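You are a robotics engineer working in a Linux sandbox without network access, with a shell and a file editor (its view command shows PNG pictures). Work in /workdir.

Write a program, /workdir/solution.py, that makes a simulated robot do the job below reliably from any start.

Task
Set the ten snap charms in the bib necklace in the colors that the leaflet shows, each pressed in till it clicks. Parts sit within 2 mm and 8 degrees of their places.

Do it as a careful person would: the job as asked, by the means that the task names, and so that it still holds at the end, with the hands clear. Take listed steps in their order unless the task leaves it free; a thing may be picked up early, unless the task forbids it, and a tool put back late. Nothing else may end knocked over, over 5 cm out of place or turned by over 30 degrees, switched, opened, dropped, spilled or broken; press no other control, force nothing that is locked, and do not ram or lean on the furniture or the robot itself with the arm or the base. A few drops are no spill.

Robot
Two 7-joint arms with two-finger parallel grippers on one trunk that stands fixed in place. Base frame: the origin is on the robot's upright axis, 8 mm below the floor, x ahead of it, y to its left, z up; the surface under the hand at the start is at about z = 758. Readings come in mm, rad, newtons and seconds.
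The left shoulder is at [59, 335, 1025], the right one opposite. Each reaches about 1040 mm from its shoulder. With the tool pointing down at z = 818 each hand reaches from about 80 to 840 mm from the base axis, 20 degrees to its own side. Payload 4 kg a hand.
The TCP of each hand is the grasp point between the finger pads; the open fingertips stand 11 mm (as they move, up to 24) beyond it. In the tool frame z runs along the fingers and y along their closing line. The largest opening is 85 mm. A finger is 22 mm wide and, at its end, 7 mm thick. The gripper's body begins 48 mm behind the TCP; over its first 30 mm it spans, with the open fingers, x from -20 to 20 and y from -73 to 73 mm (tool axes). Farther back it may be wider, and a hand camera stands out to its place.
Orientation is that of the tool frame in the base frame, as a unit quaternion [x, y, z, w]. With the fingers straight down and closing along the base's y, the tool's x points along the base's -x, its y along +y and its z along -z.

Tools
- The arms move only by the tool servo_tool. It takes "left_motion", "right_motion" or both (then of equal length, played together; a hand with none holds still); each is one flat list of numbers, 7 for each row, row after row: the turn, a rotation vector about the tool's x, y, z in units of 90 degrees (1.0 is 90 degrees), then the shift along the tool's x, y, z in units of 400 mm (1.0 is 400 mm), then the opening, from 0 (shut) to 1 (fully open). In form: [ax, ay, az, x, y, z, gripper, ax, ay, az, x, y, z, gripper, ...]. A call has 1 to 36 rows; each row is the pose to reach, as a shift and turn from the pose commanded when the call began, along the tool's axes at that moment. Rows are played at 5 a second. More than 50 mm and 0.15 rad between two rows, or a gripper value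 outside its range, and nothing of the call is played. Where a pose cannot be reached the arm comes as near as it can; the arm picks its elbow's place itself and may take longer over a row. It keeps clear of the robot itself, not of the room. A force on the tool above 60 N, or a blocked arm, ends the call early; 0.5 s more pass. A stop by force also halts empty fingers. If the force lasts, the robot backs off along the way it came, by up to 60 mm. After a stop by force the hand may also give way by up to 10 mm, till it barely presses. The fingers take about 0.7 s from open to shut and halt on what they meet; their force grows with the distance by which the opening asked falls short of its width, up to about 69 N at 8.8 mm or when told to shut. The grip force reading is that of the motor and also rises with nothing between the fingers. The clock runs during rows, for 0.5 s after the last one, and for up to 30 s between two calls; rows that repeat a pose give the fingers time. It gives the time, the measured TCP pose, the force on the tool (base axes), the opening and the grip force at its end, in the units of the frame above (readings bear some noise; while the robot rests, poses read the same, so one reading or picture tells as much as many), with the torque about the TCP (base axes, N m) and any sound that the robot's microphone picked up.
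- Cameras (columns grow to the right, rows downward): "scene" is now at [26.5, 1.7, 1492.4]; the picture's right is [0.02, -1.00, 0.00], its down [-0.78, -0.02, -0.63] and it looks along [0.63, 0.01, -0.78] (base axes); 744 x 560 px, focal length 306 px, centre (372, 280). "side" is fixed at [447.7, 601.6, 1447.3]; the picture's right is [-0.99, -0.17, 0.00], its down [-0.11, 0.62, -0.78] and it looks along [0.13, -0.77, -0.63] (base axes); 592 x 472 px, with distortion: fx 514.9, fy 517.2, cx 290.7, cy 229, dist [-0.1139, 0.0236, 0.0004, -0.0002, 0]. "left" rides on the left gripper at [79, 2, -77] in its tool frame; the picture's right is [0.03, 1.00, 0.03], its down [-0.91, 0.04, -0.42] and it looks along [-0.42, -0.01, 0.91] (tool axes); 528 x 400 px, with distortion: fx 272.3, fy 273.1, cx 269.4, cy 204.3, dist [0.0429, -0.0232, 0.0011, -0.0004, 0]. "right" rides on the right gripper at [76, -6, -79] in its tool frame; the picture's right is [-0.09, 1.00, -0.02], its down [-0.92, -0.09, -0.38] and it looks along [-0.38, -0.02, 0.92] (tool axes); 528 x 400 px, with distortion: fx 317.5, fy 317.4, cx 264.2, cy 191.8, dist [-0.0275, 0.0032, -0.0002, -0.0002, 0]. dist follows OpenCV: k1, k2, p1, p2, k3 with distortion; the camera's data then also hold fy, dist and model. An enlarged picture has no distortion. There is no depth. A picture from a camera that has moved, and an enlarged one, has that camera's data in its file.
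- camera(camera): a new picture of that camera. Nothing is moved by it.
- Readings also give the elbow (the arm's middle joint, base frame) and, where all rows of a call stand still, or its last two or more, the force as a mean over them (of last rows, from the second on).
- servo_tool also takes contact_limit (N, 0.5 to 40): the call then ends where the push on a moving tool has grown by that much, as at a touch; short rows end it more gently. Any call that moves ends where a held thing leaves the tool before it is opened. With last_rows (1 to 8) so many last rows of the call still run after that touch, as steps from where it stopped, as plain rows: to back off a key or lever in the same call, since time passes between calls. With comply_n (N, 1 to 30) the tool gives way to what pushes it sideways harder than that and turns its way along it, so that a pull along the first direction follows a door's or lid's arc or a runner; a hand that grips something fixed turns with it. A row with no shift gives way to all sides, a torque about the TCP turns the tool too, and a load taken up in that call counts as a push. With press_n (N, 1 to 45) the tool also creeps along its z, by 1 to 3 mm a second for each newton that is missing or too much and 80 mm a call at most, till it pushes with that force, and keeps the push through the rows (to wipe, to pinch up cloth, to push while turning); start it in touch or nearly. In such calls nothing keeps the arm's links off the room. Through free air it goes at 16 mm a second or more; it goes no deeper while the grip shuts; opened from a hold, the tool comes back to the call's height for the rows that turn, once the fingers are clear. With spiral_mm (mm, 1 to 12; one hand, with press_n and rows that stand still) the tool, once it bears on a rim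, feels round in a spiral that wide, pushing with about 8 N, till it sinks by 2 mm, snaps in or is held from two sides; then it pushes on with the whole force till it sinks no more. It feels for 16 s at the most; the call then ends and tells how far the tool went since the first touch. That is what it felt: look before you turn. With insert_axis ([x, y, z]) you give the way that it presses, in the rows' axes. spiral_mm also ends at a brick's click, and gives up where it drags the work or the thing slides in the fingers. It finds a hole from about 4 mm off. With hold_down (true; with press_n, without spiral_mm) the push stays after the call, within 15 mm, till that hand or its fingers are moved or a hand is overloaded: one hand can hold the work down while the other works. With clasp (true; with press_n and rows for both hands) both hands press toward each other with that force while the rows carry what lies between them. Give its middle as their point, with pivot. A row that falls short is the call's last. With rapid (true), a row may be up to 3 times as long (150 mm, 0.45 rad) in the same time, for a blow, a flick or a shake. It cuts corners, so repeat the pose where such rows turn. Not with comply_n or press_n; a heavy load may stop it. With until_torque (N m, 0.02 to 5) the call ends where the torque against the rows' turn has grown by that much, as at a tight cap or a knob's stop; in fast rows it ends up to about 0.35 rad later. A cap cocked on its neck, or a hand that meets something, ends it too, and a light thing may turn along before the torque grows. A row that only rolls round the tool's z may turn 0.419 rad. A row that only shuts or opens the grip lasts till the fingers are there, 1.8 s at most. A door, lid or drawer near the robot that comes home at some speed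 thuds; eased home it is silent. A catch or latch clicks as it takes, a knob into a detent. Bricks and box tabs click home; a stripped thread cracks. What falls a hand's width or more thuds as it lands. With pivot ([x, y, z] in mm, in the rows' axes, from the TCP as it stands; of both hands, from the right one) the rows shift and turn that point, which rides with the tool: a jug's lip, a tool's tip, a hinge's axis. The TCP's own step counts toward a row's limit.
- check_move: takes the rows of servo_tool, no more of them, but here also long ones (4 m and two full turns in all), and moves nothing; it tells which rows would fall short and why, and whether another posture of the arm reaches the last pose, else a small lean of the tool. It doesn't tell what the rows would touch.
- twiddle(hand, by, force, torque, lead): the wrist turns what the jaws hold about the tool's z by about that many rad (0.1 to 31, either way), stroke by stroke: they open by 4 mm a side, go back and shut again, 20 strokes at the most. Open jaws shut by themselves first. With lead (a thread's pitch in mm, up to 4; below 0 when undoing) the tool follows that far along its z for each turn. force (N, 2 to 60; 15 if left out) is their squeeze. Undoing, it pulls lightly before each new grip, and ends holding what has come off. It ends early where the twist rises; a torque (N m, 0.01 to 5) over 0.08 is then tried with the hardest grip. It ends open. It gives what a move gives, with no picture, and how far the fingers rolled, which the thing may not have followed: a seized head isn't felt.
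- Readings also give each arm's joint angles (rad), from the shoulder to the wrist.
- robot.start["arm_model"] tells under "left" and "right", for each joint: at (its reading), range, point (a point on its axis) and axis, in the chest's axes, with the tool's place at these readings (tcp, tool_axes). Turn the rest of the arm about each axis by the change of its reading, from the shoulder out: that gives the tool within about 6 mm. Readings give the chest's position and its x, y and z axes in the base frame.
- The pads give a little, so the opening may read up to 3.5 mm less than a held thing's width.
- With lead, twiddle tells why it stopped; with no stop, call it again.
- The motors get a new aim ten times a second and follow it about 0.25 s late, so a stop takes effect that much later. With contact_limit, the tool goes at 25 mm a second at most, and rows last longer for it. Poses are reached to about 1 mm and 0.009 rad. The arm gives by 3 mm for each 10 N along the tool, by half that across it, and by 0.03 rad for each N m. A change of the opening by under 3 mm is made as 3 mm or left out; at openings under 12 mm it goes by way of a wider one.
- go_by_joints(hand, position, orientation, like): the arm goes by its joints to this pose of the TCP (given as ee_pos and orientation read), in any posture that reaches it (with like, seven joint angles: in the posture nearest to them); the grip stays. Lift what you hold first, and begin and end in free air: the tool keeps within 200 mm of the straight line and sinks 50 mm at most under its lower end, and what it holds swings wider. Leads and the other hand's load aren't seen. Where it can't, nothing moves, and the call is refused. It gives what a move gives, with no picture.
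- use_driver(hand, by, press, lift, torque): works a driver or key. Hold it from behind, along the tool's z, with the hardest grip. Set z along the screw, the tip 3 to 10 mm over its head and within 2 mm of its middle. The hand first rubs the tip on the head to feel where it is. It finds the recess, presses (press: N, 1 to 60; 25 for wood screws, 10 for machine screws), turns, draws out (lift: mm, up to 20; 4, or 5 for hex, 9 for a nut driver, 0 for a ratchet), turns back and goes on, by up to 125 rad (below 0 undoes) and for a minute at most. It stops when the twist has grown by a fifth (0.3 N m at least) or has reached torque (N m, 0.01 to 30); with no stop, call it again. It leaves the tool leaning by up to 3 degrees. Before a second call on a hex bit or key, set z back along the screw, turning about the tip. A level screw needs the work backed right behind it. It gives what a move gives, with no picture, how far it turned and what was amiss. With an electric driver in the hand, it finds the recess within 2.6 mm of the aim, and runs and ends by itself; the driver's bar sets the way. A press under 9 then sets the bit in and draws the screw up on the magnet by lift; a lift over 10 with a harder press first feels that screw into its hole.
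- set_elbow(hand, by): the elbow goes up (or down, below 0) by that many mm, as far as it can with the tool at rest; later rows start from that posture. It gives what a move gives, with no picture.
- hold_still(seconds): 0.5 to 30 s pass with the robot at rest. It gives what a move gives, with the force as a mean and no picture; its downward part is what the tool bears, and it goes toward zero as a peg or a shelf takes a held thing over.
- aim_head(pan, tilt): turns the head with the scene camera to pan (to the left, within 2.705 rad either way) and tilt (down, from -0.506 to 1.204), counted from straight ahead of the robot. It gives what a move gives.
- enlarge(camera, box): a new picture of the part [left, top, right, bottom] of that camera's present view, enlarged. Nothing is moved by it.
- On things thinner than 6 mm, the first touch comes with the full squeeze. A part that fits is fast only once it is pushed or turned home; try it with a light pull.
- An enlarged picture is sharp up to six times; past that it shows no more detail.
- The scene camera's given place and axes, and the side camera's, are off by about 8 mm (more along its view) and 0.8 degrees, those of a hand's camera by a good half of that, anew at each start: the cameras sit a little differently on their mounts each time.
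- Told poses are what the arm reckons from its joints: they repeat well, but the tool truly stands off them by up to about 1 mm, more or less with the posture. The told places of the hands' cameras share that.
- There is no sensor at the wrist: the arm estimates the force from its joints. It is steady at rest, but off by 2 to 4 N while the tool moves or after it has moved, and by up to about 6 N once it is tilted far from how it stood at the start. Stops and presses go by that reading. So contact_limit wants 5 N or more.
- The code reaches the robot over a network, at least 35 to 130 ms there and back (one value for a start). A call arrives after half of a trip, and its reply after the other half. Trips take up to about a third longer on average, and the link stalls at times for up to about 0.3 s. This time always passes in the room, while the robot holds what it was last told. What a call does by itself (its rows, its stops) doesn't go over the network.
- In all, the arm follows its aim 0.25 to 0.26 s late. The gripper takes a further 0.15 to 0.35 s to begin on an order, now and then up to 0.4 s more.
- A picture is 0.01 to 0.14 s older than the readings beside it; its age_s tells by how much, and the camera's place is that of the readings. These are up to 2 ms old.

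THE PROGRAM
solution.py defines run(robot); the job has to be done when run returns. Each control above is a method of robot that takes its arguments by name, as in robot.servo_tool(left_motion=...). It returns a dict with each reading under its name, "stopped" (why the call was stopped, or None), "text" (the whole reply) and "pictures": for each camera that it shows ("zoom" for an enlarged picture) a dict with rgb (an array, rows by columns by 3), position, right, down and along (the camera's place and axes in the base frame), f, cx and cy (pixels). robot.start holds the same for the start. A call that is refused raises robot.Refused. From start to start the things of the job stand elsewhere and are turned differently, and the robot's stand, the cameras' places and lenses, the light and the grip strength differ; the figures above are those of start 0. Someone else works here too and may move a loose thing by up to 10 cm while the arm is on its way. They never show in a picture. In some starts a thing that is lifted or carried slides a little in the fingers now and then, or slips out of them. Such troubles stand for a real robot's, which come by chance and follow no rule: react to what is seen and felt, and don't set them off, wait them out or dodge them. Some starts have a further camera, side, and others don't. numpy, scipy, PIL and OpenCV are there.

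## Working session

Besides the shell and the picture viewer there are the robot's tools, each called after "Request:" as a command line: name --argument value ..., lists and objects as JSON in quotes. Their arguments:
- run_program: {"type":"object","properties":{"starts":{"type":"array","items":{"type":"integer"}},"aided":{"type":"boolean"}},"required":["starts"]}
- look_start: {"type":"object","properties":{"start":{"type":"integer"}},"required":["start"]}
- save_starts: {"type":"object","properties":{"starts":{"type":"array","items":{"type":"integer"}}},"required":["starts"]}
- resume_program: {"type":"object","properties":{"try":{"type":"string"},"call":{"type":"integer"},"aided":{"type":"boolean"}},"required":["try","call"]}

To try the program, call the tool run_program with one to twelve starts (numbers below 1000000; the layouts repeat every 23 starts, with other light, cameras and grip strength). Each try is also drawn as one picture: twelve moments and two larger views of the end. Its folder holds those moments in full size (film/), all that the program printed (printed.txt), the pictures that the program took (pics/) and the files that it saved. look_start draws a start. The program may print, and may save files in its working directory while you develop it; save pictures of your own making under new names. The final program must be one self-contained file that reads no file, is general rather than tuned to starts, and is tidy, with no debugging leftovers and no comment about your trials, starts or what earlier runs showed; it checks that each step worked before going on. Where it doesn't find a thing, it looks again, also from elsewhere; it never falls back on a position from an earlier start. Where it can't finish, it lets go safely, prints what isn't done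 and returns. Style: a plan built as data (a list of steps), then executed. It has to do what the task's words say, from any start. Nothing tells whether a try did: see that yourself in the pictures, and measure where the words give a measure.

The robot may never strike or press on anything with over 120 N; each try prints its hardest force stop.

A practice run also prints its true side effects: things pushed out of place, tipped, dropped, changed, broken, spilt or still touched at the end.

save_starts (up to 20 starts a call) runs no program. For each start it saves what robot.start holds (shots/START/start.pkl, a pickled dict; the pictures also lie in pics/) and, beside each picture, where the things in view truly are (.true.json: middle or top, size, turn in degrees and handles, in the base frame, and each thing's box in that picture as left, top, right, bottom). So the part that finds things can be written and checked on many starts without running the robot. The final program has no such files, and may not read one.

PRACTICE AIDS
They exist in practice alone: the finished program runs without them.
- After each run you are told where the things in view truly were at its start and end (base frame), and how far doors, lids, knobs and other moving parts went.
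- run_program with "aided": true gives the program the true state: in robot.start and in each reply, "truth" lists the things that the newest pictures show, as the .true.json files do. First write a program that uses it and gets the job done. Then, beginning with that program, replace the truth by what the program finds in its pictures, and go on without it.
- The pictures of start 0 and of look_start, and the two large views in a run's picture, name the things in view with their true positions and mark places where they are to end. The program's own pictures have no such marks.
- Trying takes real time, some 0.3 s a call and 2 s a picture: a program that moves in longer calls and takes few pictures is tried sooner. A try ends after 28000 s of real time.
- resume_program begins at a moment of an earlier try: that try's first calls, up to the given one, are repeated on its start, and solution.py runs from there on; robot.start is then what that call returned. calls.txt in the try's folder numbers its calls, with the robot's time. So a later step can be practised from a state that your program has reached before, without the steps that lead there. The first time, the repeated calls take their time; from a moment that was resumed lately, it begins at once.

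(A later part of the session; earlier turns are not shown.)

Request:
run_program --starts '[1002,1016,2,13]' --aided true

```text
start 1002: the program ran to its end; ended at 1108 s after 602 calls; force stops 0; side effects: none; picture: runs/039_start1002/film.png
truly, at the start (base frame, mm): necklace board middle [549.0, -241.0, 771.0], turned -95.0 degrees; snap charm middle [578.0, -6.0, 778.0], turned 86.0 degrees; snap charm middle [726.0, -44.0, 766.0], turned -165.0 degrees; snap charm middle [595.0, 43.0, 766.0], turned 64.0 degrees; snap charm middle [767.0, -148.0, 767.0], turned -71.0 degrees; snap charm middle [554.0, -62.0, 780.0], turned -93.0 degrees; snap charm middle [593.0, -64.0, 780.0], turned -93.0 degrees; snap charm middle [515.0, -3.0, 778.0], turned 175.0 degrees; snap charm middle [619.0, -7.0, 778.0], turned 27.0 degrees; snap charm middle [682.0, 59.0, 766.0], turned -61.0 degrees; snap charm middle [632.0, -100.0, 766.0], turned -122.0 degrees; order slip middle [581.0, 296.0, 758.0], turned -94.0 degrees; leaflet middle [802.0, -424.0, 952.0], turned -94.0 degrees; hang tag middle [705.0, 267.0, 758.0], turned -89.0 degrees; charm holder middle [594.0, -44.0, 767.0], turned -93.0 degrees; flower brooch middle [584.0, 406.0, 762.0], turned 176.0 degrees
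truly, at the end (base frame, mm): necklace board middle [549.0, -241.0, 771.0], turned -95.0 degrees; snap charm middle [568.0, -190.0, 789.0], turned 63.0 degrees; snap charm middle [561.0, -259.0, 789.0], turned 142.0 degrees; snap charm middle [565.0, -225.0, 789.0], turned 29.0 degrees; snap charm middle [558.0, -293.0, 789.0], turned -2.0 degrees; snap charm middle [536.0, -205.0, 789.0], turned -113.0 degrees; snap charm middle [533.0, -239.0, 789.0], turned -93.0 degrees; snap charm middle [530.0, -273.0, 789.0], turned -166.0 degrees; snap charm middle [505.0, -219.0, 789.0], turned 12.0 degrees; snap charm middle [502.0, -254.0, 789.0], turned -84.0 degrees; snap charm middle [474.0, -234.0, 789.0], turned -69.0 degrees; flower brooch middle [584.0, 406.0, 762.0], turned 176.0 degrees; order slip middle [581.0, 296.0, 758.0], turned -94.0 degrees; bead bracelet middle [611.0, 505.0, 764.0]
truly, parts that move: label printer print button slides from 0 (shut) to 2 (open) mm: -0 at the start, -0 to -0 on the way, -0 at the end; label printer power button slides from 0 (shut) to 2 (open) mm: -0 at the start, -0 to -0 on the way, -0 at the end; code scanner power button slides from 0 (shut) to 2 (open) mm: -0 at the start, -0 to -0 on the way, -0 at the end; label printer lid turns from 0 (shut) to 100 (open) degrees: -0 at the start, -0 to -0 on the way, -0 at the end; seal embosser handle turns from 0 (shut) to 18 (open) degrees: -0 at the start, -0 to -0 on the way, -0 at the end
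Setback in trying to set the charm in socket 2: the fingers missed the charm
Setback in trying to set the charm in socket 4: the hand met something: stopped in row 4 (left hand): the held thing left the tool; the commanded pose is now the measured one
Setback in trying to set the charm in socket 4: the charm slipped out of the fingers
Setback in trying to set the charm in socket 4: the arm fell short of a pose
All ten charms have clicked into their sockets.

start 1016: the program ran to its end; ended at 858 s after 531 calls; force stops 0; side effects: none; picture: runs/039_start1016/film.png
truly, at the start (base frame, mm): necklace board middle [577.0, -209.0, 770.0], turned 129.0 degrees; snap charm middle [533.0, 17.0, 781.0], turned -108.0 degrees; snap charm middle [604.0, 19.0, 776.0], turned 11.0 degrees; snap charm middle [710.0, 52.0, 776.0], turned 66.0 degrees; snap charm middle [624.0, 74.0, 764.0], turned -66.0 degrees; snap charm middle [578.0, -19.0, 777.0], turned -86.0 degrees; snap charm middle [618.0, -16.0, 777.0], turned -86.0 degrees; snap charm middle [670.0, 13.0, 776.0], turned 135.0 degrees; snap charm middle [628.0, 130.0, 764.0], turned 112.0 degrees; snap charm middle [580.0, 80.0, 764.0], turned 101.0 degrees; snap charm middle [549.0, -93.0, 764.0], turned 32.0 degrees; charm holder middle [616.0, 6.0, 765.0], turned -86.0 degrees; leaflet middle [850.0, -338.0, 951.0], turned -90.0 degrees; order slip middle [578.0, 364.0, 757.0], turned -90.0 degrees; label printer print button middle [854.0, -143.0, 844.0], slid to -0.0 (shut 0.0, open 2.0)
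truly, at the end (base frame, mm): necklace board middle [577.0, -210.0, 770.0], turned 129.0 degrees; snap charm middle [598.0, -259.0, 787.0], turned -165.0 degrees; snap charm middle [555.0, -205.0, 787.0], turned 14.0 degrees; snap charm middle [577.0, -232.0, 787.0], turned 11.0 degrees; snap charm middle [534.0, -178.0, 787.0], turned -64.0 degrees; snap charm middle [611.0, -227.0, 787.0], turned -91.0 degrees; snap charm middle [589.0, -200.0, 787.0], turned -71.0 degrees; snap charm middle [568.0, -173.0, 787.0], turned 151.0 degrees; snap charm middle [602.0, -168.0, 787.0], turned 87.0 degrees; snap charm middle [624.0, -195.0, 787.0], turned 64.0 degrees; snap charm middle [636.0, -162.0, 787.0], turned -17.0 degrees; flower brooch middle [573.0, 474.0, 760.0], turned -180.0 degrees; order slip middle [578.0, 364.0, 757.0], turned -90.0 degrees; bead bracelet middle [593.0, 574.0, 763.0]; gift box lid middle [703.0, 470.0, 783.0], turned -177.0 degrees
truly, parts that move: label printer print button slides from 0 (shut) to 2 (open) mm: -0 at the start, -0 to -0 on the way, -0 at the end; label printer power button slides from 0 (shut) to 2 (open) mm: -0 at the start, -0 to -0 on the way, -0 at the end; seal embosser handle turns from 0 (shut) to 18 (open) degrees: -0 at the start, -0 to -0 on the way, -0 at the end; code scanner power button slides from 0 (shut) to 2 (open) mm: -0 at the start, -0 to -0 on the way, -0 at the end; label printer lid turns from 0 (shut) to 100 (open) degrees: -0 at the start, -0 to -0 on the way, -0 at the end
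Setback in trying to set the charm in socket 10: the fingers missed the charm
Setback in trying to set the charm in socket 10: the fingers missed the charm
All ten charms have clicked into their sockets.

start 2: the program ran to its end; ended at 850 s after 478 calls; force stops 0; side effects: none; picture: runs/039_start2/film.png
truly, at the start (base frame, mm): necklace board middle [620.0, -130.0, 753.0], turned 157.0 degrees; snap charm middle [589.0, 188.0, 748.0], turned 16.0 degrees; snap charm middle [662.0, 129.0, 762.0], turned -79.0 degrees; snap charm middle [637.0, 160.0, 761.0], turned -162.0 degrees; snap charm middle [582.0, 230.0, 748.0], turned 146.0 degrees; snap charm middle [539.0, 123.0, 761.0], turned 157.0 degrees; snap charm middle [545.0, 88.0, 761.0], turned -86.0 degrees; snap charm middle [588.0, 76.0, 748.0], turned 114.0 degrees; snap charm middle [652.0, 209.0, 748.0], turned 113.0 degrees; snap charm middle [778.0, 189.0, 748.0], turned -34.0 degrees; snap charm middle [685.0, 131.0, 761.0], turned -101.0 degrees; order slip middle [511.0, 476.0, 741.0], turned -79.0 degrees; hang tag middle [638.0, 480.0, 741.0], turned -74.0 degrees; eyelet press lever middle [764.0, 607.0, 996.0], turned to -0.0 degrees (shut 0.0, open 50.0); flower brooch middle [485.0, 583.0, 745.0], turned -169.0 degrees; gift box lid middle [614.0, 603.0, 768.0], turned -166.0 degrees
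truly, at the end (base frame, mm): necklace board middle [621.0, -130.0, 753.0], turned 157.0 degrees; snap charm middle [572.0, -124.0, 770.0], turned -77.0 degrees; snap charm middle [601.0, -136.0, 770.0], turned -111.0 degrees; snap charm middle [631.0, -148.0, 770.0], turned 156.0 degrees; snap charm middle [660.0, -161.0, 769.0], turned 114.0 degrees; snap charm middle [656.0, -129.0, 770.0], turned 81.0 degrees; snap charm middle [627.0, -117.0, 770.0], turned -86.0 degrees; snap charm middle [597.0, -104.0, 770.0], turned 179.0 degrees; snap charm middle [652.0, -97.0, 770.0], turned 74.0 degrees; snap charm middle [622.0, -85.0, 770.0], turned 170.0 degrees; snap charm middle [648.0, -65.0, 770.0], turned -99.0 degrees; order slip middle [511.0, 476.0, 741.0], turned -79.0 degrees; flower brooch middle [485.0, 583.0, 745.0], turned -169.0 degrees; bead bracelet middle [486.0, 685.0, 747.0]; gift box lid middle [614.0, 603.0, 768.0], turned -166.0 degrees; hang tag middle [638.0, 480.0, 741.0], turned -74.0 degrees
truly, parts that move: eyelet press lever turns from 0 (shut) to 50 (open) degrees: -0 at the start, -0 to -0 on the way, -0 at the end; label printer print button slides from 0 (shut) to 2 (open) mm: -0 at the start, -0 to -0 on the way, -0 at the end; label printer power button slides from 0 (shut) to 2 (open) mm: -0 at the start, -0 to -0 on the way, -0 at the end; seal embosser handle turns from 0 (shut) to 18 (open) degrees: -0 at the start, -0 to -0 on the way, -0 at the end; label printer lid turns from 0 (shut) to 100 (open) degrees: -0 at the start, -0 to -0 on the way, -0 at the end; code scanner power button slides from 0 (shut) to 2 (open) mm: -0 at the start, -0 to -0 on the way, -0 at the end
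All ten charms have clicked into their sockets.

start 13: the program ran to its end; ended at 820 s after 501 calls; force stops 0; side effects: none; picture: runs/039_start13/film.png
truly, at the start (base frame, mm): necklace board middle [549.0, -241.0, 771.0], turned -95.0 degrees; snap charm middle [578.0, -6.0, 778.0], turned 86.0 degrees; snap charm middle [745.0, -43.0, 766.0], turned -154.0 degrees; snap charm middle [595.0, 43.0, 766.0], turned 64.0 degrees; snap charm middle [772.0, -103.0, 766.0], turned -93.0 degrees; snap charm middle [554.0, -62.0, 780.0], turned -93.0 degrees; snap charm middle [593.0, -64.0, 780.0], turned -93.0 degrees; snap charm middle [515.0, -3.0, 778.0], turned 175.0 degrees; snap charm middle [619.0, -7.0, 778.0], turned 27.0 degrees; snap charm middle [682.0, 59.0, 766.0], turned -61.0 degrees; snap charm middle [632.0, -100.0, 766.0], turned -122.0 degrees; leaflet middle [802.0, -424.0, 952.0], turned -94.0 degrees; label printer print button middle [819.0, -230.0, 845.0], slid to -0.0 (shut 0.0, open 2.0); charm holder middle [594.0, -44.0, 767.0], turned -93.0 degrees; label printer power button middle [824.0, -162.0, 845.0], slid to -0.0 (shut 0.0, open 2.0); tape roll middle [864.0, -375.0, 1240.0], turned -95.0 degrees
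truly, at the end (base frame, mm): necklace board middle [549.0, -241.0, 771.0], turned -95.0 degrees; snap charm middle [567.0, -190.0, 789.0], turned 55.0 degrees; snap charm middle [561.0, -259.0, 789.0], turned 35.0 degrees; snap charm middle [564.0, -225.0, 789.0], turned 45.0 degrees; snap charm middle [558.0, -294.0, 789.0], turned 83.0 degrees; snap charm middle [536.0, -205.0, 789.0], turned -105.0 degrees; snap charm middle [533.0, -239.0, 789.0], turned -81.0 degrees; snap charm middle [530.0, -274.0, 789.0], turned -167.0 degrees; snap charm middle [505.0, -219.0, 789.0], turned 11.0 degrees; snap charm middle [502.0, -254.0, 789.0], turned -84.0 degrees; snap charm middle [473.0, -234.0, 789.0], turned -84.0 degrees; flower brooch middle [584.0, 406.0, 762.0], turned 176.0 degrees; order slip middle [581.0, 296.0, 758.0], turned -94.0 degrees; bead bracelet middle [611.0, 505.0, 764.0]; gift box lid middle [713.0, 392.0, 785.0], turned 179.0 degrees
truly, parts that move: label printer print button slides from 0 (shut) to 2 (open) mm: -0 at the start, -0 to -0 on the way, -0 at the end; label printer power button slides from 0 (shut) to 2 (open) mm: -0 at the start, -0 to -0 on the way, -0 at the end; label printer lid turns from 0 (shut) to 100 (open) degrees: -0 at the start, -0 to -0 on the way, -0 at the end; seal embosser handle turns from 0 (shut) to 18 (open) degrees: -0 at the start, -0 to -0 on the way, -0 at the end; code scanner power button slides from 0 (shut) to 2 (open) mm: -0 at the start, -0 to -0 on the way, -0 at the end
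All ten charms have clicked into their sockets.
```

```bash
cd /workdir && ls runs | tail -8 && wc -l parts/* && cat dev/mk.sh && grep -n -i -E "grasp|SETBACK" runs/039_start1002/log.txt | head -60
```

```text
036_start1022
037_start1002
037_start1016
037_start1021
039_start1002
039_start1016
039_start13
039_start2
    6 parts/0_doc.py
  276 parts/a_core.py
   96 parts/b_things.py
  250 parts/c_vision.py
  253 parts/d_charms.py
  307 parts/e_plans.py
  489 parts/f_job.py
 1677 total
#!/bin/bash
cd /workdir
if [ "$1" = clean ]; then cat parts/*.py > solution.py; else cat parts/*.py dev/trace.py > solution.py; fi
python -m py_compile solution.py && wc -l solution.py; python -m pyflakes solution.py 2>/dev/null | head; cat parts/*.py | awk 'length>120{print "LONG", NR, length}'
18:  65   131 grasp left True cost 2.5 lean 22 yaw -23 side 0 open 28 slant 0.0 [-7.9 -0.  19.7] clear [5.4 8.6]
33: 105   197 grasp left True cost 2.6 lean 22 yaw -59 side 0 open 28 slant 0.0 [-7.9  0.  19.7] clear [ 5.  19.8]
36: 114   212 SETBACK the fingers missed the charm
42: 130   248 grasp left True cost 2.6 lean 22 yaw -4 side 0 open 28 slant 0.0 [-7.9 -0.  19.7] clear [ 5.4 21.2]
59: 180   334 grasp left False cost 8.4 lean 38 yaw -0 side -1 open 28 slant 0.6 [-5.5  0.  20.7] clear [ 3.1 19.7]
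68: 205   380 grasp left True cost 2.7 lean -0 yaw -68 side -2 open 28 slant 0.0 [-7.3  0.  19.9] clear [ 5.1 37.8]
86: 263   507 grasp left False cost 32.8 lean 52 yaw -54 side 0 open 28 slant 1.5 [-0.6 -0.  22.6] clear [0.1 0.5]
92: 278   542 SETBACK the hand met something: stopped in row 4 (left hand): the held thing left the tool; the commanded pose is now the measured one
93: 279   543 SETBACK the charm slipped out of the fingers
100: 296   583 grasp left False cost 23.5 lean 57 yaw -109 side 0 open 28 slant 0.0 [-6.  -0.  25.2] clear [1.7 6.4]
107: 314   616 SETBACK the arm fell short of a pose
114: 331   657 grasp left False cost 10.7 lean -0 yaw -62 side -0 open 28 slant 0.0 [ 2.8  0.  19.7] clear [ 5.3 68.9]
122: 349   690 grasp left True cost 3.0 lean 22 yaw 12 side 0 open 28 slant 0.0 [-7.9  0.  19.7] clear [ 5.2 37.2]
137: 391   758 grasp left True cost 2.6 lean 22 yaw -19 side 0 open 28 slant 0.0 [-7.9  0.  19.7] clear [4.3 9.1]
152: 428   819 grasp left True cost 2.6 lean 22 yaw -37 side 0 open 28 slant 0.0 [-7.9 -0.  19.7] clear [ 4.  18.8]
167: 466   882 grasp left True cost 2.7 lean 22 yaw -57 side 0 open 28 slant 0.0 [-7.9  0.  19.7] clear [ 4.3 18.1]
182: 504   945 grasp left True cost 2.5 lean 22 yaw -21 side 0 open 28 slant 0.0 [-7.9  0.  19.7] clear [ 5.  17.6]
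197: 539  1001 grasp left True cost 2.5 lean 22 yaw -14 side 0 open 28 slant 0.0 [-7.9 -0.  19.7] clear [ 5.4 38.9]
214: 576  1067 grasp left True cost 2.8 lean 22 yaw -87 side 0 open 28 slant 0.0 [-7.9  0.  19.7] clear [5.  6.2]
```

```bash
cd /workdir && cat parts/0_doc* parts/a_core* parts/b_things*
```

```text
"""Sets ten snap charms in a bib necklace, in the colours and the order that the leaflet shows.

The head's camera reads the leaflet and surveys the desk; a hand's camera measures each charm and socket.
A charm that lies on its side or upside down is turned over on a bare part of the desk first.
Lengths are in mm, angles in degrees and forces in newtons; places are in the base frame.
"""
import contextlib
import copy
import itertools
import math
from dataclasses import dataclass, replace

import cv2
import numpy as np
from scipy.ndimage import gaussian_filter, map_coordinates
from scipy.optimize import least_squares
from scipy.spatial.transform import Rotation

UP = np.array([0.0, 0.0, 1.0])
UNFIT = 40.0  # the cost from which a pose is ruled out


# ---------------------------------------------------------------- geometry

def unit(v):
    return v / np.maximum(np.linalg.norm(v, axis=-1, keepdims=True), 1e-9)


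def norm(v):
    return np.linalg.norm(v, axis=-1)


def turn(axis, degrees):
    return Rotation.from_euler(axis, degrees, degrees=True).as_matrix()


def heading(v):
    return math.degrees(math.atan2(v[1], v[0]))


def angle_between(a, b):
    return np.degrees(np.arccos(np.clip(np.sum(unit(a) * unit(b), -1), -1, 1)))


def circle(count):
    angles = np.arange(count) * 2 * math.pi / count
    return np.stack([np.cos(angles), np.sin(angles)], -1)


def leaning(yaw, lean, roll=0.0):
    """Tool axes: fingers down, tipped toward `yaw` by `lean`, camera uppermost before the roll."""
    return turn('z', yaw) @ turn('y', -lean) @ np.diag([1.0, -1.0, -1.0]) @ turn('z', roll)


class Setback(Exception):
    """A step did not work out; it may be tried again after a new look."""


# ---------------------------------------------------------------- cameras

def read_at(layer, pixels, border=cv2.BORDER_CONSTANT):
    """A layer's values at a 2-d array of pixels."""
    return cv2.remap(layer, np.float32(pixels), None, cv2.INTER_LINEAR, borderMode=border)


class Picture:
    """A picture with its camera's pose, corrected by `fix` (shift and turn in the camera's axes)."""

    def __init__(self, data, fix, gains=1.0):
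        self.raw = np.asarray(data['rgb'])
        self.rgb = (self.raw * gains).astype(np.float32)
        self.size = np.array(self.raw.shape[1::-1])
        self.f = data['f']
        self.middle = np.array([data['cx'], data['cy']]) - 0.5
        self.told = np.array(data['position']), np.array([data['right'], data['down'], data['along']]).T
        self.correct(fix)

    def correct(self, fix):
        place, axes = self.told
        self.place = place + axes @ fix[:3]
        self.axes = axes @ Rotation.from_rotvec(fix[3:]).as_matrix()

    def around(self, point, margin):
        """The part of the picture that lies within `margin` mm of the point."""
        low, high = (np.clip(self.pixel(point) + reach * self.per_mm(point), 0, self.size).astype(int)
                     for reach in (-margin, margin))
        part, window = copy.copy(self), np.s_[low[1]:high[1], low[0]:high[0]]
        part.raw, part.rgb, part.size, part.middle = self.raw[window], self.rgb[window], high - low, self.middle - low
        return part

    @property
    def pixels(self):
        return np.stack(np.meshgrid(*map(np.arange, self.size)), -1)

    def pixel(self, points):
        local = (points - self.place) @ self.axes
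        return self.middle + self.f * local[..., :2] / np.maximum(local[..., 2:], 1.0)

    def per_mm(self, point):
        depth = max((point - self.place) @ self.axes[:, 2], 1.0)
        return float(self.f / depth * math.sqrt(norm(point - self.place) / depth))

    def ray(self, pixels):
        flat = (pixels - self.middle) / self.f
        return unit(flat @ self.axes[:, :2].T + self.axes[:, 2])

    def on_level(self, pixels, z):
        ray = self.ray(pixels)
        return self.place + ray * (z - self.place[2]) / np.minimum(ray[..., 2:], -0.05)

    def shows(self, pixels, margin=0):
        return np.all((pixels >= margin) & (pixels <= self.size - 1 - margin), -1)

    def sample(self, points, layer=None):
        """The picture's values at a 2-d array of points, and which of them are in view."""
        pixels = self.pixel(points)
        return read_at(self.rgb if layer is None else layer, pixels, cv2.BORDER_REPLICATE), self.shows(pixels)


class Camera:
    """Takes enlarged pictures of given places. `pose` tells where the camera now is."""

    def __init__(self, robot, name, pose):
        self.robot, self.name, self.pose = robot, name, pose
        self.lens = robot.start['pictures'][name]
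        self.fix = np.zeros(6)
        self.gains = np.ones(3)
        self.wood = None

    def frame(self):
        place, axes = self.pose()
        return Picture(dict(self.lens, position=place, right=axes[:, 0], down=axes[:, 1], along=axes[:, 2]), self.fix)

    def shoot(self, points, margin):
        """A picture that holds the points and `margin` mm around them, as far as the view allows."""
        frame = self.frame()
        points = np.atleast_2d(points)
        pixels = frame.pixel(points)
        pad = margin * frame.f / np.maximum((points - frame.place) @ frame.axes[:, 2:], 1.0)
        low, high = (pixels - pad).min(0), (pixels + pad).max(0)
        size = np.floor(frame.size * np.clip(((high - low) / frame.size).max(), 1 / 6, 1))
        corner = np.clip(np.round((low + high - size) / 2), 0, frame.size - size)
        reply = self.robot.enlarge(camera=self.name, box=[int(v) for v in (*corner, *(corner + size))])
        return Picture(reply['pictures']['zoom'], self.fix, self.gains)

    def adapt(self, pictures, board):
        """Learns the camera's colour cast from the board in the first picture, and the desk's tint from all."""
        gains = white_balance(pictures[0], board)
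        self.gains = self.gains * gains
        for picture in pictures:
            picture.rgb *= gains
        self.wood = desk_tint(pictures, np.append(board.centre[:2], board.desk), (170, 380))


class Head(Camera):
    def __init__(self, robot):
        super().__init__(robot, 'scene', lambda: Picture(self.lens, np.zeros(6)).told)
        pan, tilt = robot.start['head pan, tilt']
        self.aims = itertools.cycle([(pan + 0.3, tilt - 0.1), (pan - 0.3, tilt - 0.1), (pan, tilt)])

    def aim_anew(self):
        pan, tilt = next(self.aims)
        self.robot.aim_head(pan=pan, tilt=tilt)
        self.lens = self.robot.camera(camera='scene')['pictures']['scene']


# ---------------------------------------------------------------- arms

class Kinematics:
    """The arm's model, for many poses at once."""

    EASY = np.array([0.0, 0.6, 0.0, 1.4, 0.0, 0.8, 0.0])

    def __init__(self, start, side):
        model = start['arm_model'][side]
        origin, chest = np.array(start['chest position']), np.array(start['chest axes'])
        self.at = np.array(model['at'])
        self.low, self.high = np.array(model['range']).T
        self.points = origin + np.vstack([model['point'], model['tcp']]) @ chest
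        self.axes = unit(np.array(model['axis']) @ chest)
        self.tool = Rotation.from_matrix((np.array(model['tool_axes']) @ chest).T).as_matrix()

    def forward(self, joints):
        turned = np.tile(np.eye(3), (len(joints), 1, 1))
        points, axes = [np.tile(self.points[0], (len(joints), 1))], []
        for k, axis in enumerate(self.axes):
            axes.append(turned @ axis)
            turned = turned @ Rotation.from_rotvec(np.outer(joints[:, k] - self.at[k], axis)).as_matrix()
            points.append(points[-1] + turned @ (self.points[k + 1] - self.points[k]))
        return points[-1], turned @ self.tool, np.stack(points[:-1], 1), np.stack(axes, 1)

    def solve(self, places, turns, rounds=40):
        """Joint angles, well inside their ranges, for these poses; and which poses they do reach."""
        joints = np.tile(self.EASY, (len(places), 1))
        middle, half = (self.low + self.high) / 2, (self.high - self.low) / 2
        for k in range(rounds):
            place, turned, points, axes = self.forward(joints)
            miss = np.hstack([(places - place) / 300,
                              Rotation.from_matrix(turns @ turned.transpose(0, 2, 1)).as_rotvec()])
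            effect = np.concatenate([np.cross(axes, place[:, None] - points) / 300, axes], 2)
            jacobian = effect.transpose(0, 2, 1)
            inverse = effect @ np.linalg.inv(jacobian @ effect + 0.003 * np.eye(6))
            relax = -0.3 * ((joints - middle) / half) ** 3 * (k < rounds - 10)
            step = relax + (inverse @ (miss[..., None] - jacobian @ relax[..., None]))[..., 0]
            step *= 0.4 / np.maximum(np.abs(step).max(1, keepdims=True), 0.4)
            joints = np.clip(joints + step, self.low + 0.2, self.high - 0.2)
        return joints, norm(miss) < 0.003

    def strain(self, places, turns):
        """A cost for each pose that grows as joints near their ends."""
        joints, reached = self.solve(places, turns)
        used = (2 * joints - self.low - self.high) / (self.high - self.low)
        return np.sum(6 * used ** 6 + 0.4 * used ** 2, 1) + UNFIT * ~reached


class Arm:
    def __init__(self, robot, side):
        self.robot, self.side = robot, side
        self.model = Kinematics(robot.start, side)
        self.shoulder = self.model.points[1]
        self.clicked, self.missed = False, []
        self.read(robot.start)
        self.opening = min(self.width, 85.0)
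        place, axes = Picture(robot.start['pictures'][side], np.zeros(6)).told
        self.eye, eye_axes = (place - self.place) @ self.axes, self.axes.T @ axes
        self.camera = Camera(robot, side, lambda: (self.place + self.axes @ self.eye, self.axes @ eye_axes))
        outward = np.sign(self.shoulder[1])
        self.rest = self.shoulder + [290.0, 90.0 * outward, 30.0], leaning(17 * outward, 10)

    def read(self, reply):
        self.place = np.array(reply[self.side + '_ee_pos'])
        self.axes = Rotation.from_quat(reply[self.side + '_orientation']).as_matrix()
        self.width = reply[self.side + '_grip_width']
        self.force = np.array(reply.get(self.side + '_mean force', reply[self.side + '_ft_force']))
        self.joints = np.array(reply[self.side + '_joint angles'])
        self.stopped = reply.get('stopped')
        self.clicked |= any(word in str(reply.get('heard')) for word in ('snap', 'click'))

    def bearing(self, point):
        return heading(point - self.shoulder)

    def play(self, shift, spin=np.zeros(3), step=45.0, wait=1, **options):
        """Shifts and turns the commanded pose in its own axes, then holds it for `wait` rows."""
        count = min(36 - wait, max(1, math.ceil(norm(shift) / step), math.ceil(norm(spin) / 0.14)))
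        shares = [k / count for k in range(1, count + 1)] + [1.0] * wait
        rows = [float(v) for share in shares
                for v in (*(share * spin / (math.pi / 2)), *(share * shift / 400), self.opening / 85)]
        self.read(self.robot.servo_tool(**{self.side + '_motion': rows}, **options))

    def move(self, place, axes, **options):
        """Goes straight toward the pose, reckoned from where the tool is, so that earlier errors drop out."""
        self.play((place - self.place) @ self.axes, Rotation.from_matrix(self.axes.T @ axes).as_rotvec(), **options)

    def grip(self, opening):
        self.opening = opening
        self.play(np.zeros(3), wait=5)

    def holds(self):
        return self.width > self.opening + 0.9

    def is_at(self, place, axes, within):
        twist = Rotation.from_matrix(self.axes.T @ axes).magnitude()
        return norm(place - self.place) < within and twist < max(0.015, within / 100)

    def relax(self):
        """Goes by the joints, through free air, to the pose of rest and into an easy posture.

        A wrist that has flipped over swings too wide for one such move: it is brought round by stages.
        """
        place, axes = self.rest
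        (easy,), _ = self.model.solve(place[None], axes[None])
        for stages in (1, 3, 6):
            if self.is_at(place, axes, 30) and np.abs(easy - self.joints).max() < 0.6:
                return
            postures = np.linspace(self.joints, easy, stages + 1)[1:]
            places, turns, _, _ = self.model.forward(postures)
            if places[:, 2].min() > place[2] - 100 and places[:, 0].max() < place[0] + 350:
                with contextlib.suppress(self.robot.Refused):
                    for stop, turned, posture in zip(places, Rotation.from_matrix(turns).as_quat(), postures):
                        self.read(self.robot.go_by_joints(hand=self.side, position=stop.tolist(),
                                                          orientation=turned.tolist(), like=posture.tolist()))
        self.move(place, self.axes)


# ---------------------------------------------------------------- the things of the job
# Sizes in mm, for a set of scale 1; the real scale is measured on the necklace.

ROWS = (4, 3, 2, 1)
LATTICE = 33.2 * np.array([[k - (count - 1) / 2, (count - 3) * math.sqrt(0.75), 0.0]
                           for count in ROWS for k in range(count)])
BOARD_HALF, BOARD_MIDDLE, BOARD_HEIGHT = np.array([91.8, 99.5]), np.array([0.0, 16.0]), 25.9
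PLATE_HEIGHT, RING_HEIGHT, RING_RADIUS = 12.3, 18.0, 8.5

# A charm is a stud under a metal base under a coloured cap. Its centre is halfway up base and cap.
CHARM_RADIUS, CHARM_HALF, BASE_HALF, STUD_LENGTH, STUD_RADIUS = 9.0, 5.75, 1.7, 3.7, 2.7
CAP_PROFILE = np.array([[8.75, -2.6], [8.65, 2.0], [7.75, 3.45], [5.4, 4.8], [2.7, 5.45], [0.0, 5.7]])
STEADY_TILTS = (0, 31, 90, 180)


def box_distance(local, half):
    beyond = np.abs(local[..., :2]) - half
    return norm(np.maximum(beyond, 0)) + np.minimum(beyond.max(-1), 0)


def prism_distance(beside, above):
    return np.hypot(np.maximum(beside, 0), np.maximum(above, 0)) + np.minimum(np.maximum(beside, above), 0)


@dataclass
class Board:
    """The necklace on its board; `centre` is the top of the middle socket, +y points to the chain."""
    centre: np.ndarray
    yaw: float
    scale: float

    @property
    def sockets(self):
        return self.centre + self.scale * LATTICE @ turn('z', self.yaw).T

    @property
    def holes(self):
        """Where the sockets appear to be in pictures: just under their chamfers."""
        return self.sockets - 1.4 * UP

    @property
    def desk(self):
        return self.centre[2] - BOARD_HEIGHT * self.scale

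    def beside(self, points):
        local = ((points - self.centre) @ turn('z', self.yaw))[..., :2]
        return box_distance(local - self.scale * BOARD_MIDDLE, self.scale * BOARD_HALF)

    def distance(self, points):
        return prism_distance(self.beside(points), points[..., 2] - self.centre[2])


@dataclass
class Holder:
    """The white plate with two rows of five rings; `centre` lies on the plate's top."""
    centre: np.ndarray
    yaw: float
    half: np.ndarray

    def beside(self, points):
        return box_distance((points - self.centre) @ turn('z', self.yaw), self.half)

    def distance(self, points):
        local = (points - self.centre) @ turn('z', self.yaw)
        pitch = 0.4 * self.half[0]
        along = local[..., 0] - pitch * np.clip(np.round(local[..., 0] / pitch), -2, 2)
        ring = np.hypot(along, np.abs(local[..., 1]) - self.half[1] / 2) - RING_RADIUS
        return np.minimum(prism_distance(box_distance(local, self.half), local[..., 2]),
                          prism_distance(ring, local[..., 2] - (RING_HEIGHT - PLATE_HEIGHT)))


@dataclass
class Charm:
    """`axis` points from the stud to the dome; `trust` tells how well pictures support it; `fast` if it is set."""
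    colour: str
    centre: np.ndarray
    axis: np.ndarray
    trust: float = 1.0
    fast: bool = False

    def covers(self, place, within):
        return norm((self.centre - place)[:2]) < within


def rest_height(upright):
    """How high a charm's centre is when it lies on something flat; `upright` is the cosine of its tilt."""
    tipped = np.sqrt(np.maximum(1 - upright ** 2, 0))
    return np.maximum(CHARM_RADIUS * tipped + CHARM_HALF * np.abs(upright),
                      STUD_RADIUS * tipped + (CHARM_HALF + STUD_LENGTH) * upright)


def floor_under(points, board, holder):
    level = np.where(board.beside(points) < 1, board.centre[2] - STUD_LENGTH * board.scale, board.desk)
    return np.where(holder.beside(points) < 1, holder.centre[2] + 1, level) if holder else level
```

```bash
cd /workdir && cat parts/e_plans.py
```

```text
# ---------------------------------------------------------------- room for the hand

def block(xs, ys, zs):
    return np.array(list(itertools.product(xs, ys, zs)), float)


PAD_HALF = 11.0
HAND_BODY = np.vstack([block((-20, 20), (-70, -35, 0, 35, 70), (-48, -78)), block([-55], (-38, 0, 38), (-85, -120)),
                       block((60, 85), (-18, 18), [-82]), block([96], (-18, 18), [-104]),
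                       block((-45, 80), (-45, 45), (-150, -190)), block((-45, 45), (-45, 45), (-250, -340))])


def fingertip(opening):
    """How far the fingertips, which swing on links, stand beyond the TCP."""
    return math.sqrt(57.15 ** 2 - (opening / 2 - 5.3) ** 2) - 32.85


def fingers(opening):
    y, z = opening / 2, fingertip(opening)
    one = np.vstack([block(np.linspace(-PAD_HALF, PAD_HALF, 5), (y, y + 7), z - np.array([0, 6, 13, 24])),
                     block((-7.5, 0, 7.5), [y + 13.5], z - np.array([6, 13, 22, 32])),
                     block((-PAD_HALF, PAD_HALF), (y, y + 7), [z - 34]),
                     block((-15, 15), (y + 10, y + 29), z - np.array([42, 52, 62]))])
    return np.vstack([one, one * [1, -1, 1]])


def posed(points, places, turns):
    return places[:, None] + points @ turns.transpose(0, 2, 1)


def in_line(eye, points, level):
    """Where the lines of sight through the points meet a level."""
    return eye + (points - eye) * (eye[2] - level) / np.maximum(eye[2] - points[..., 2:], 1)


class Scene:
    """What lies on the desk. Of the things that aren't part of the job, only their outlines in pictures are known."""

    STEP = 2.0

    def __init__(self, picture, wood, board, holder):
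        self.board, self.holder, self.desk, self.charms, self.outlines = board, holder, board.desk, [], []
        self.middle = np.mean([thing.centre for thing in self.bases], axis=0)
        across = np.cross(holder.centre - board.centre, UP) if holder else self.middle * [1, 1, 0]
        self.backward = unit(across * np.sign(across @ self.middle))
        self.points = grid(np.array([800.0, 0.0, self.desk]), (500, 800), self.STEP)
        self.seen = picture.shows(picture.pixel(self.points))
        self.add_outline(picture, wood)

    @property
    def bases(self):
        return [thing for thing in (self.board, self.holder) if thing]

    def add_outline(self, picture, wood):
        """Notes how far each place of the desk is from what hides the desk in this picture."""
        rgb, seen = picture.sample(self.points, blur(picture.rgb, 0.7))
        tint, light = shades(rgb)[..., :2], shades(rgb)[..., 2]
        foreign = (tint @ wood < 0.55 * wood @ wood) | (angle_between(tint, wood) > 22)
        foreign |= np.abs(light - blur(light * ~foreign, 40) / (blur(~foreign, 40) + 1e-6) + 0.2) > 0.65
        foreign |= self.seen & ~seen
        foreign &= (self.points - self.middle) @ self.backward > -200
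        for thing in self.bases:
            for level in np.linspace(self.desk, thing.centre[2], 3):
                foreign &= thing.beside(in_line(picture.place, self.points, level)) > 4
        _, holes, stats, _ = cv2.connectedComponentsWithStats(1 - morph(foreign, cv2.MORPH_CLOSE, 5), connectivity=4)
        foreign = (holes == 0) | (stats[holes, cv2.CC_STAT_AREA] < 400)
        large = morph(morph(foreign, cv2.MORPH_OPEN, 15), cv2.MORPH_DILATE, 5) & foreign
        outside, inside = (cv2.distanceTransform(part, cv2.DIST_L2, 5) for part in (1 - large, large))
        self.outlines.append((picture.place, self.STEP * (outside - inside)))

    def beside_clutter(self, points, outline=0):
        cells = np.moveaxis((points - self.points[0, 0])[..., 1::-1], -1, 0) / self.STEP
        return map_coordinates(self.outlines[outline][1], cells, order=1, mode='nearest')

    def clearances(self, points):
        """For each thing and each set of points, the least distance between them."""
        height = points[..., 2] - self.desk
        distances = [height, prism_distance(self.beside_clutter(points) - 2.5, height - 17)]
        distances += [thing.distance(points) for thing in self.bases]
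        for charm in self.charms:
            tipped, offset = norm(charm.axis[:2]), points - charm.centre
            distances.append(prism_distance(norm(offset[..., :2]) - self.board.scale * CHARM_RADIUS - 2 * tipped,
                                            offset[..., 2] - self.board.scale * CHARM_HALF - 1 - 4 * tipped))
        return np.min(distances, axis=-1)

    def intrusion(self, points):
        """How deep each set of points reaches into what the clutter may fill, if it is tall or overhangs."""
        overhang = np.interp(points[..., 2] - self.desk, [0, 40, 150, 600], [0, 65, 35, 150])
        inside = overhang - self.beside_clutter(points)
        for number, (eye, _) in enumerate(self.outlines):
            inside = np.minimum(inside, 7 - 0.7 * self.beside_clutter(in_line(eye, points, self.desk), number))
        return np.maximum(inside.max(-1), 0)

    def crowding(self, points, room):
        """A cost for each set of points that grows fast where it comes within a few times `room` of things."""
        nearness = 3 * np.exp(np.minimum(-self.clearances(points) / room, 5)).sum(0)
        return nearness + self.intrusion(points) / room

    def free_spots(self, near):
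        """Bare places of the desk, in line with the board and the holder; the handiest first."""
        points = self.points[::15, ::15][self.seen[::15, ::15]]
        points = points[(np.abs((points - self.middle) @ self.backward) < 70) & (norm(points - self.middle) < 400)]
        room = self.clearances(points[:, None])[1:].min(0)
        return points[np.argsort(norm(points - near) + norm(points - self.middle) / 2 + 12 * np.maximum(70 - room, 0))]


# ---------------------------------------------------------------- choosing poses

@dataclass
class Pose:
    """`slant` tells how far the hand draws back for each mm that it rises from here."""
    place: np.ndarray
    axes: np.ndarray
    opening: float = 85.0
    cost: float = 0.0
    slant: float = 0.0

    def raised(self, rise):
        """The pose moved up and back within the plane of the pads."""
        behind = unit(np.cross(self.axes[:, 1], UP))
        upward = np.cross(behind, self.axes[:, 1])
        away = (upward + self.slant * behind) / max(self.slant / 1.5, 1)
        return replace(self, place=self.place + min(rise, 4) * upward + max(rise - 4, 0) * away)


DETOUR = 6.0  # the cost of laying a charm down to take it anew
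# Tilts at which a charm is let go, and the work then left: it rights itself, stays on its side or rolls onto its dome.
WORK_LEFT = [0, 45, 56, 66, 90, 96, 103], [0, 1, 2, 10, 10, 11, 25]
GRASPING_LEANS = (-44, -38, -32, -22, -11, 0, 12, 22, 30, 38, 46, 52, 57)
LAYING_LEANS = range(-45, 61, 3)


def lean_of(axis):
    """The tool's lean that sets a held charm upright; `axis` is the charm's, in the tool's axes."""
    return np.degrees(np.arctan2(axis[..., 0], -axis[..., 2]))


def leanings(arm, point, yaws, leans, rolls=(0,)):
    return np.array([leaning(arm.bearing(point) + yaw, lean, roll) for yaw, lean, roll in block(yaws, leans, rolls)])


def awkwardness(arm, scene, places, turns):
    """A cost for each pose: how far it strains the arm's joints, and how near the hand's body comes to things."""
    failures = sum((norm(places - pose.place) < 200) & (norm(turns - pose.axes).max(-1) < 0.7) for pose in arm.missed)
    return arm.model.strain(places, turns) + scene.crowding(posed(HAND_BODY, places, turns), 8.0) + 4 * failures


def cheapest(scene, places, turns, openings, costs):
    """The pose whose cost is least once the room for the fingers is counted in."""
    best = Pose(places[0], turns[0], cost=math.inf)
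    order = np.argsort(costs)
    for batch in np.array_split(order, math.ceil(len(order) / 400)):
        if costs[batch[0]] > min(best.cost, UNFIT):
            break
        for opening, extra in openings:
            totals = costs[batch] + extra + scene.crowding(posed(fingers(opening), places[batch], turns[batch]), 1.3)
            if totals.min() < best.cost:
                best = Pose(places[batch[totals.argmin()]], turns[batch[totals.argmin()]], opening, totals.min())
    return best


def approached(scene, pose):
    """The pose, to be reached from straight above or, where something may overhang it, from behind."""
    def risk(option):
        places = np.array([option.raised(rise).place for rise in range(5, 36, 5)])
        return option.slant ** 0.5 + scene.crowding(posed(fingers(pose.opening), places, pose.axes[None]), 1.3).max()

    return min((replace(pose, slant=slant) for slant in (0.0, 0.6, 1.5, 8.0)), key=risk)


def setting_costs(arm, scene, socket, leans):
    """What it would cost to press a charm into the socket with each of these leans."""
    tried = np.arange(-25, 56, 8)
    turns = leanings(arm, socket, (-40, -20, 0, 20, 40), tried)
    costs = awkwardness(arm, scene, socket + 10 * UP - 22 * turns[:, :, 2], turns).reshape(-1, len(tried)).min(0)
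    return np.interp(leans, tried, costs + ((tried - 30) / 25) ** 2, left=UNFIT, right=UNFIT)


def squared(axes):
    """The axes of charms, in the tool's axes, once the jaws have shut on their rims or on their ends."""
    return unit(axes * np.where(np.abs(axes[..., 1:2]) < 0.65, [1, 0, 1], [0, 1, 0]))


def release(scale, centres, axes, ups):
    """The TCP's height over the desk for letting go of held charms, and a cost for how they will come to lie."""
    tilts = angle_between(axes, ups)
    resting = scale * rest_height(np.cos(np.radians(tilts))) - np.einsum('...k,...k', centres, ups)
    drop = np.maximum(1.5 + PAD_HALF * np.abs(ups[..., 0]) - fingertip(20) * ups[..., 2] - resting, 0)
    return resting + drop, np.interp(tilts, *WORK_LEFT) + (drop / np.interp(tilts, [35, 60], [7, 2])) ** 2


def laying_turns(arm, scene, spot):
    """The tool's axes that come into question for laying a charm on the spot, and their costs."""
    turns = leanings(arm, spot, range(-105, 106, 21), LAYING_LEANS)
    return turns, awkwardness(arm, scene, spot + 10 * UP - 24 * turns[:, :, 2], turns)


def detour_costs(arm, scene, centres, axes):
    """What it would cost to lay charms that are held so on the desk, and to go on from there."""
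    turns, costs = laying_turns(arm, scene, scene.free_spots(arm.shoulder)[0])
    _, outcomes = release(scene.board.scale, centres[..., None, :], axes[..., None, :], turns[:len(LAYING_LEANS), 2])
    return DETOUR + (outcomes + costs.reshape(-1, len(LAYING_LEANS)).min(0)).min(-1)


def plan_grasp(arm, scene, charm, socket, whim):
    """The best grasp of the charm, and whether the charm can go into the socket as it is then held."""
    scale = scene.board.scale
    width = 2 * scale * CHARM_RADIUS
    tip = fingertip(width)

    level = leanings(arm, charm.centre, range(-120, 121, 10), GRASPING_LEANS)
    closing = level[:, :, 1]
    square = unit(closing - np.outer(closing @ charm.axis, charm.axis))
    mend = unit(np.cross(closing, square)) * np.radians(angle_between(closing, square))[:, None]
    mended = (Rotation.from_rotvec(mend).as_matrix() @ level)[(norm(mend) > 0.01) & (norm(mend) < 0.45)]
    turns = np.concatenate([level, mended])
    axes = charm.axis @ turns
    skew, leans = np.abs(np.arcsin(np.clip(axes[:, 1], -1, 1))), lean_of(axes)
    costs = (awkwardness(arm, scene, charm.centre + 3 * UP - 21 * turns[:, :, 2], turns)
             + (skew > 0.02) + 3 * np.sin(2 * skew) ** 2 + whim(len(turns)))

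    # The pads have to bite on the metal base, as they slide off the dome, and still spare the socket under it.
    seats = block((-10.5, -9.5, -8.5, -7, -5, -2.5, 0, 2.5, 5, 7, 8.5, 9.5, 10.5), [0],
                  tip - np.array([0, 0.6, 1.2, 2, 3, 4.5, 6.5]))
    touch = seats[:, None] + scale * BASE_HALF * axes[:, None, None] * [[-1], [0], [1]]
    bite = np.minimum(PAD_HALF - np.abs(touch[..., 0]), tip - touch[..., 2]).max(-1)
    spare = scale * BASE_HALF - axes @ (seats - tip * UP).T - PAD_HALF * np.abs(axes[:, :1])
    direct = (setting_costs(arm, scene, socket, leans) + UNFIT * (skew > 0.02))[:, None] + 2 * np.exp(-spare)
    centres = (seats + scale * (CHARM_HALF - BASE_HALF) * axes[:, None]) * [1, 0, 1]
    detour = detour_costs(arm, scene, centres, squared(axes)[:, None])
    costs = costs[:, None] + 10 * np.exp(-bite / 0.7) + np.exp(-bite / 3) + np.minimum(direct, detour)

    places = charm.centre - centres @ turns.transpose(0, 2, 1)
    openings = [(width + 9, 0.0), (width + 6, 0.4), (width + 4, 1.3)]
    options = []
    for straight, chosen in ((True, direct <= detour), (False, direct > detour)):
        pose = cheapest(scene, places.reshape(-1, 3), np.repeat(turns, len(seats), 0), openings[:2 + straight],
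                        np.where(chosen, costs, math.inf).ravel())
        options.append((approached(scene, pose), straight))
    return min(options, key=lambda option: option[0].cost)


def plan_setting(arm, scene, held, socket):
    """The pose that holds the charm upright in the socket, with the opening that lets go of it there."""
    scale = scene.board.scale
    yaws = np.arange(-80, 81, 5)
    turns = leanings(arm, socket, yaws, [lean_of(held.axis)])
    places = socket + scale * CHARM_HALF * UP - turns @ held.centre
    width = 2 * scale * CHARM_RADIUS
    return cheapest(scene, places, turns, [(width + 8, 0.0), (width + 5, 0.7)],
                    awkwardness(arm, scene, places, turns) + (yaws / 50) ** 2)


def plan_laying(arm, scene, held):
    """The pose that lays the held charm on the bare desk, as nearly upright as it can, its dome toward the arm."""
    options = []
    for rank, spot in enumerate(scene.free_spots(arm.shoulder)[:3]):
        turns, costs = laying_turns(arm, scene, spot)
        heights, outcomes = release(scene.board.scale, held.centre, held.axis, turns[:, 2])
        tipped = (turns @ held.axis)[:, :2]
        costs += outcomes + 0.3 * rank + norm(tipped) + tipped @ unit((spot - arm.shoulder)[:2])
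        places = spot + np.outer(heights, UP) - turns @ held.centre * [1, 1, 0]
        options.append(cheapest(scene, places, turns, [(arm.width + 7, 0.0)], costs))
    return min(options, key=lambda pose: pose.cost)


def viewpoints(arm, point, turns, below, distance):
    """Places from which the hand's camera has the point `below` degrees off the tool's axis, toward the fingers."""
    return point - turns @ (arm.eye + distance * turn('y', -below) @ UP)


def plan_views(arm, scene, point, whim):
    """Three poses that show the point unhidden and from different sides; the first two make a good pair."""
    turns = leanings(arm, point, [0], (5, 18, 32, 48), (-100, -65, 0, 65, 100))
    places = np.concatenate([viewpoints(arm, point, turns, below, 255) for below in (12, 30, 43)])
    turns = np.tile(turns, (3, 1, 1))
    sights = unit(places + turns @ arm.eye - point)
    lines = point + sights[:, None] * np.arange(14, 80, 6)[:, None]
    hidden = np.maximum(8 - scene.clearances(lines)[1:].min(0), np.minimum(scene.intrusion(lines[:, 3:]), 12))
    costs = (awkwardness(arm, scene, places, turns) + 3 * scene.crowding(posed(fingers(85), places, turns), 12.0)
             + scene.intrusion(posed(HAND_BODY, places, turns)) / 4 + (hidden / 4) ** 2
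             + ((angle_between(sights, UP) - 48) / 20) ** 2 + whim(len(turns)))
    alike = np.interp(angle_between(sights[:, None], sights), [0, 25, 50, 90], [30, 5, 1.8, 0.2])
    pair = list(np.unravel_index((costs[:, None] + costs + alike).argmin(), alike.shape))
    return [Pose(places[k], turns[k], cost=costs[k]) for k in pair + [(costs + alike[pair].sum(0)).argmin()]
            if costs[k] < UNFIT / 2]


def plan_route(arm, scene, goal):
    """Poses that lead to the goal: straight, or over and around things; the wrist turns the way it has room."""
    easy = Rotation.from_matrix(leaning(arm.bearing((arm.place + goal.place) / 2), 20))
    first, last = (easy.inv() * Rotation.from_matrix([arm.axes, goal.axes])).as_rotvec()
    shares = np.clip(np.linspace(-0.5, 1.5, 25), 0, 1)[:, None]
    bulge = np.minimum(2 - np.abs(np.linspace(-2, 2, 25)), 1)[:, None]
    turns = (easy * Rotation.from_rotvec(first + shares * (last - first))).as_matrix()
    line = arm.place + shares * (goal.place - arm.place)
    hand = np.vstack([fingers(arm.width)[::4], fingers(goal.opening)[::4], HAND_BODY])
    routes = []
    for rise, back in itertools.product((0, 35, 80), (0, 60, 140)):
        places = line + bulge * (rise * UP + back * unit((arm.shoulder - line) * [1, 1, 0]))
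        risk = scene.crowding(posed(hand, places, turns), 9.0)
        stops = slice(6, None, 6) if rise or back else slice(12 if norm(last - first) > 1.5 else 24, None, 12)
        cost = risk[6:19].max() + risk.mean() + (rise + back) / 80 + arm.model.strain(places[stops], turns[stops]).max()
        routes.append((cost, [Pose(*pose, goal.opening) for pose in zip(places[stops], turns[stops])]))
    return min(routes, key=lambda route: route[0])[1]
```

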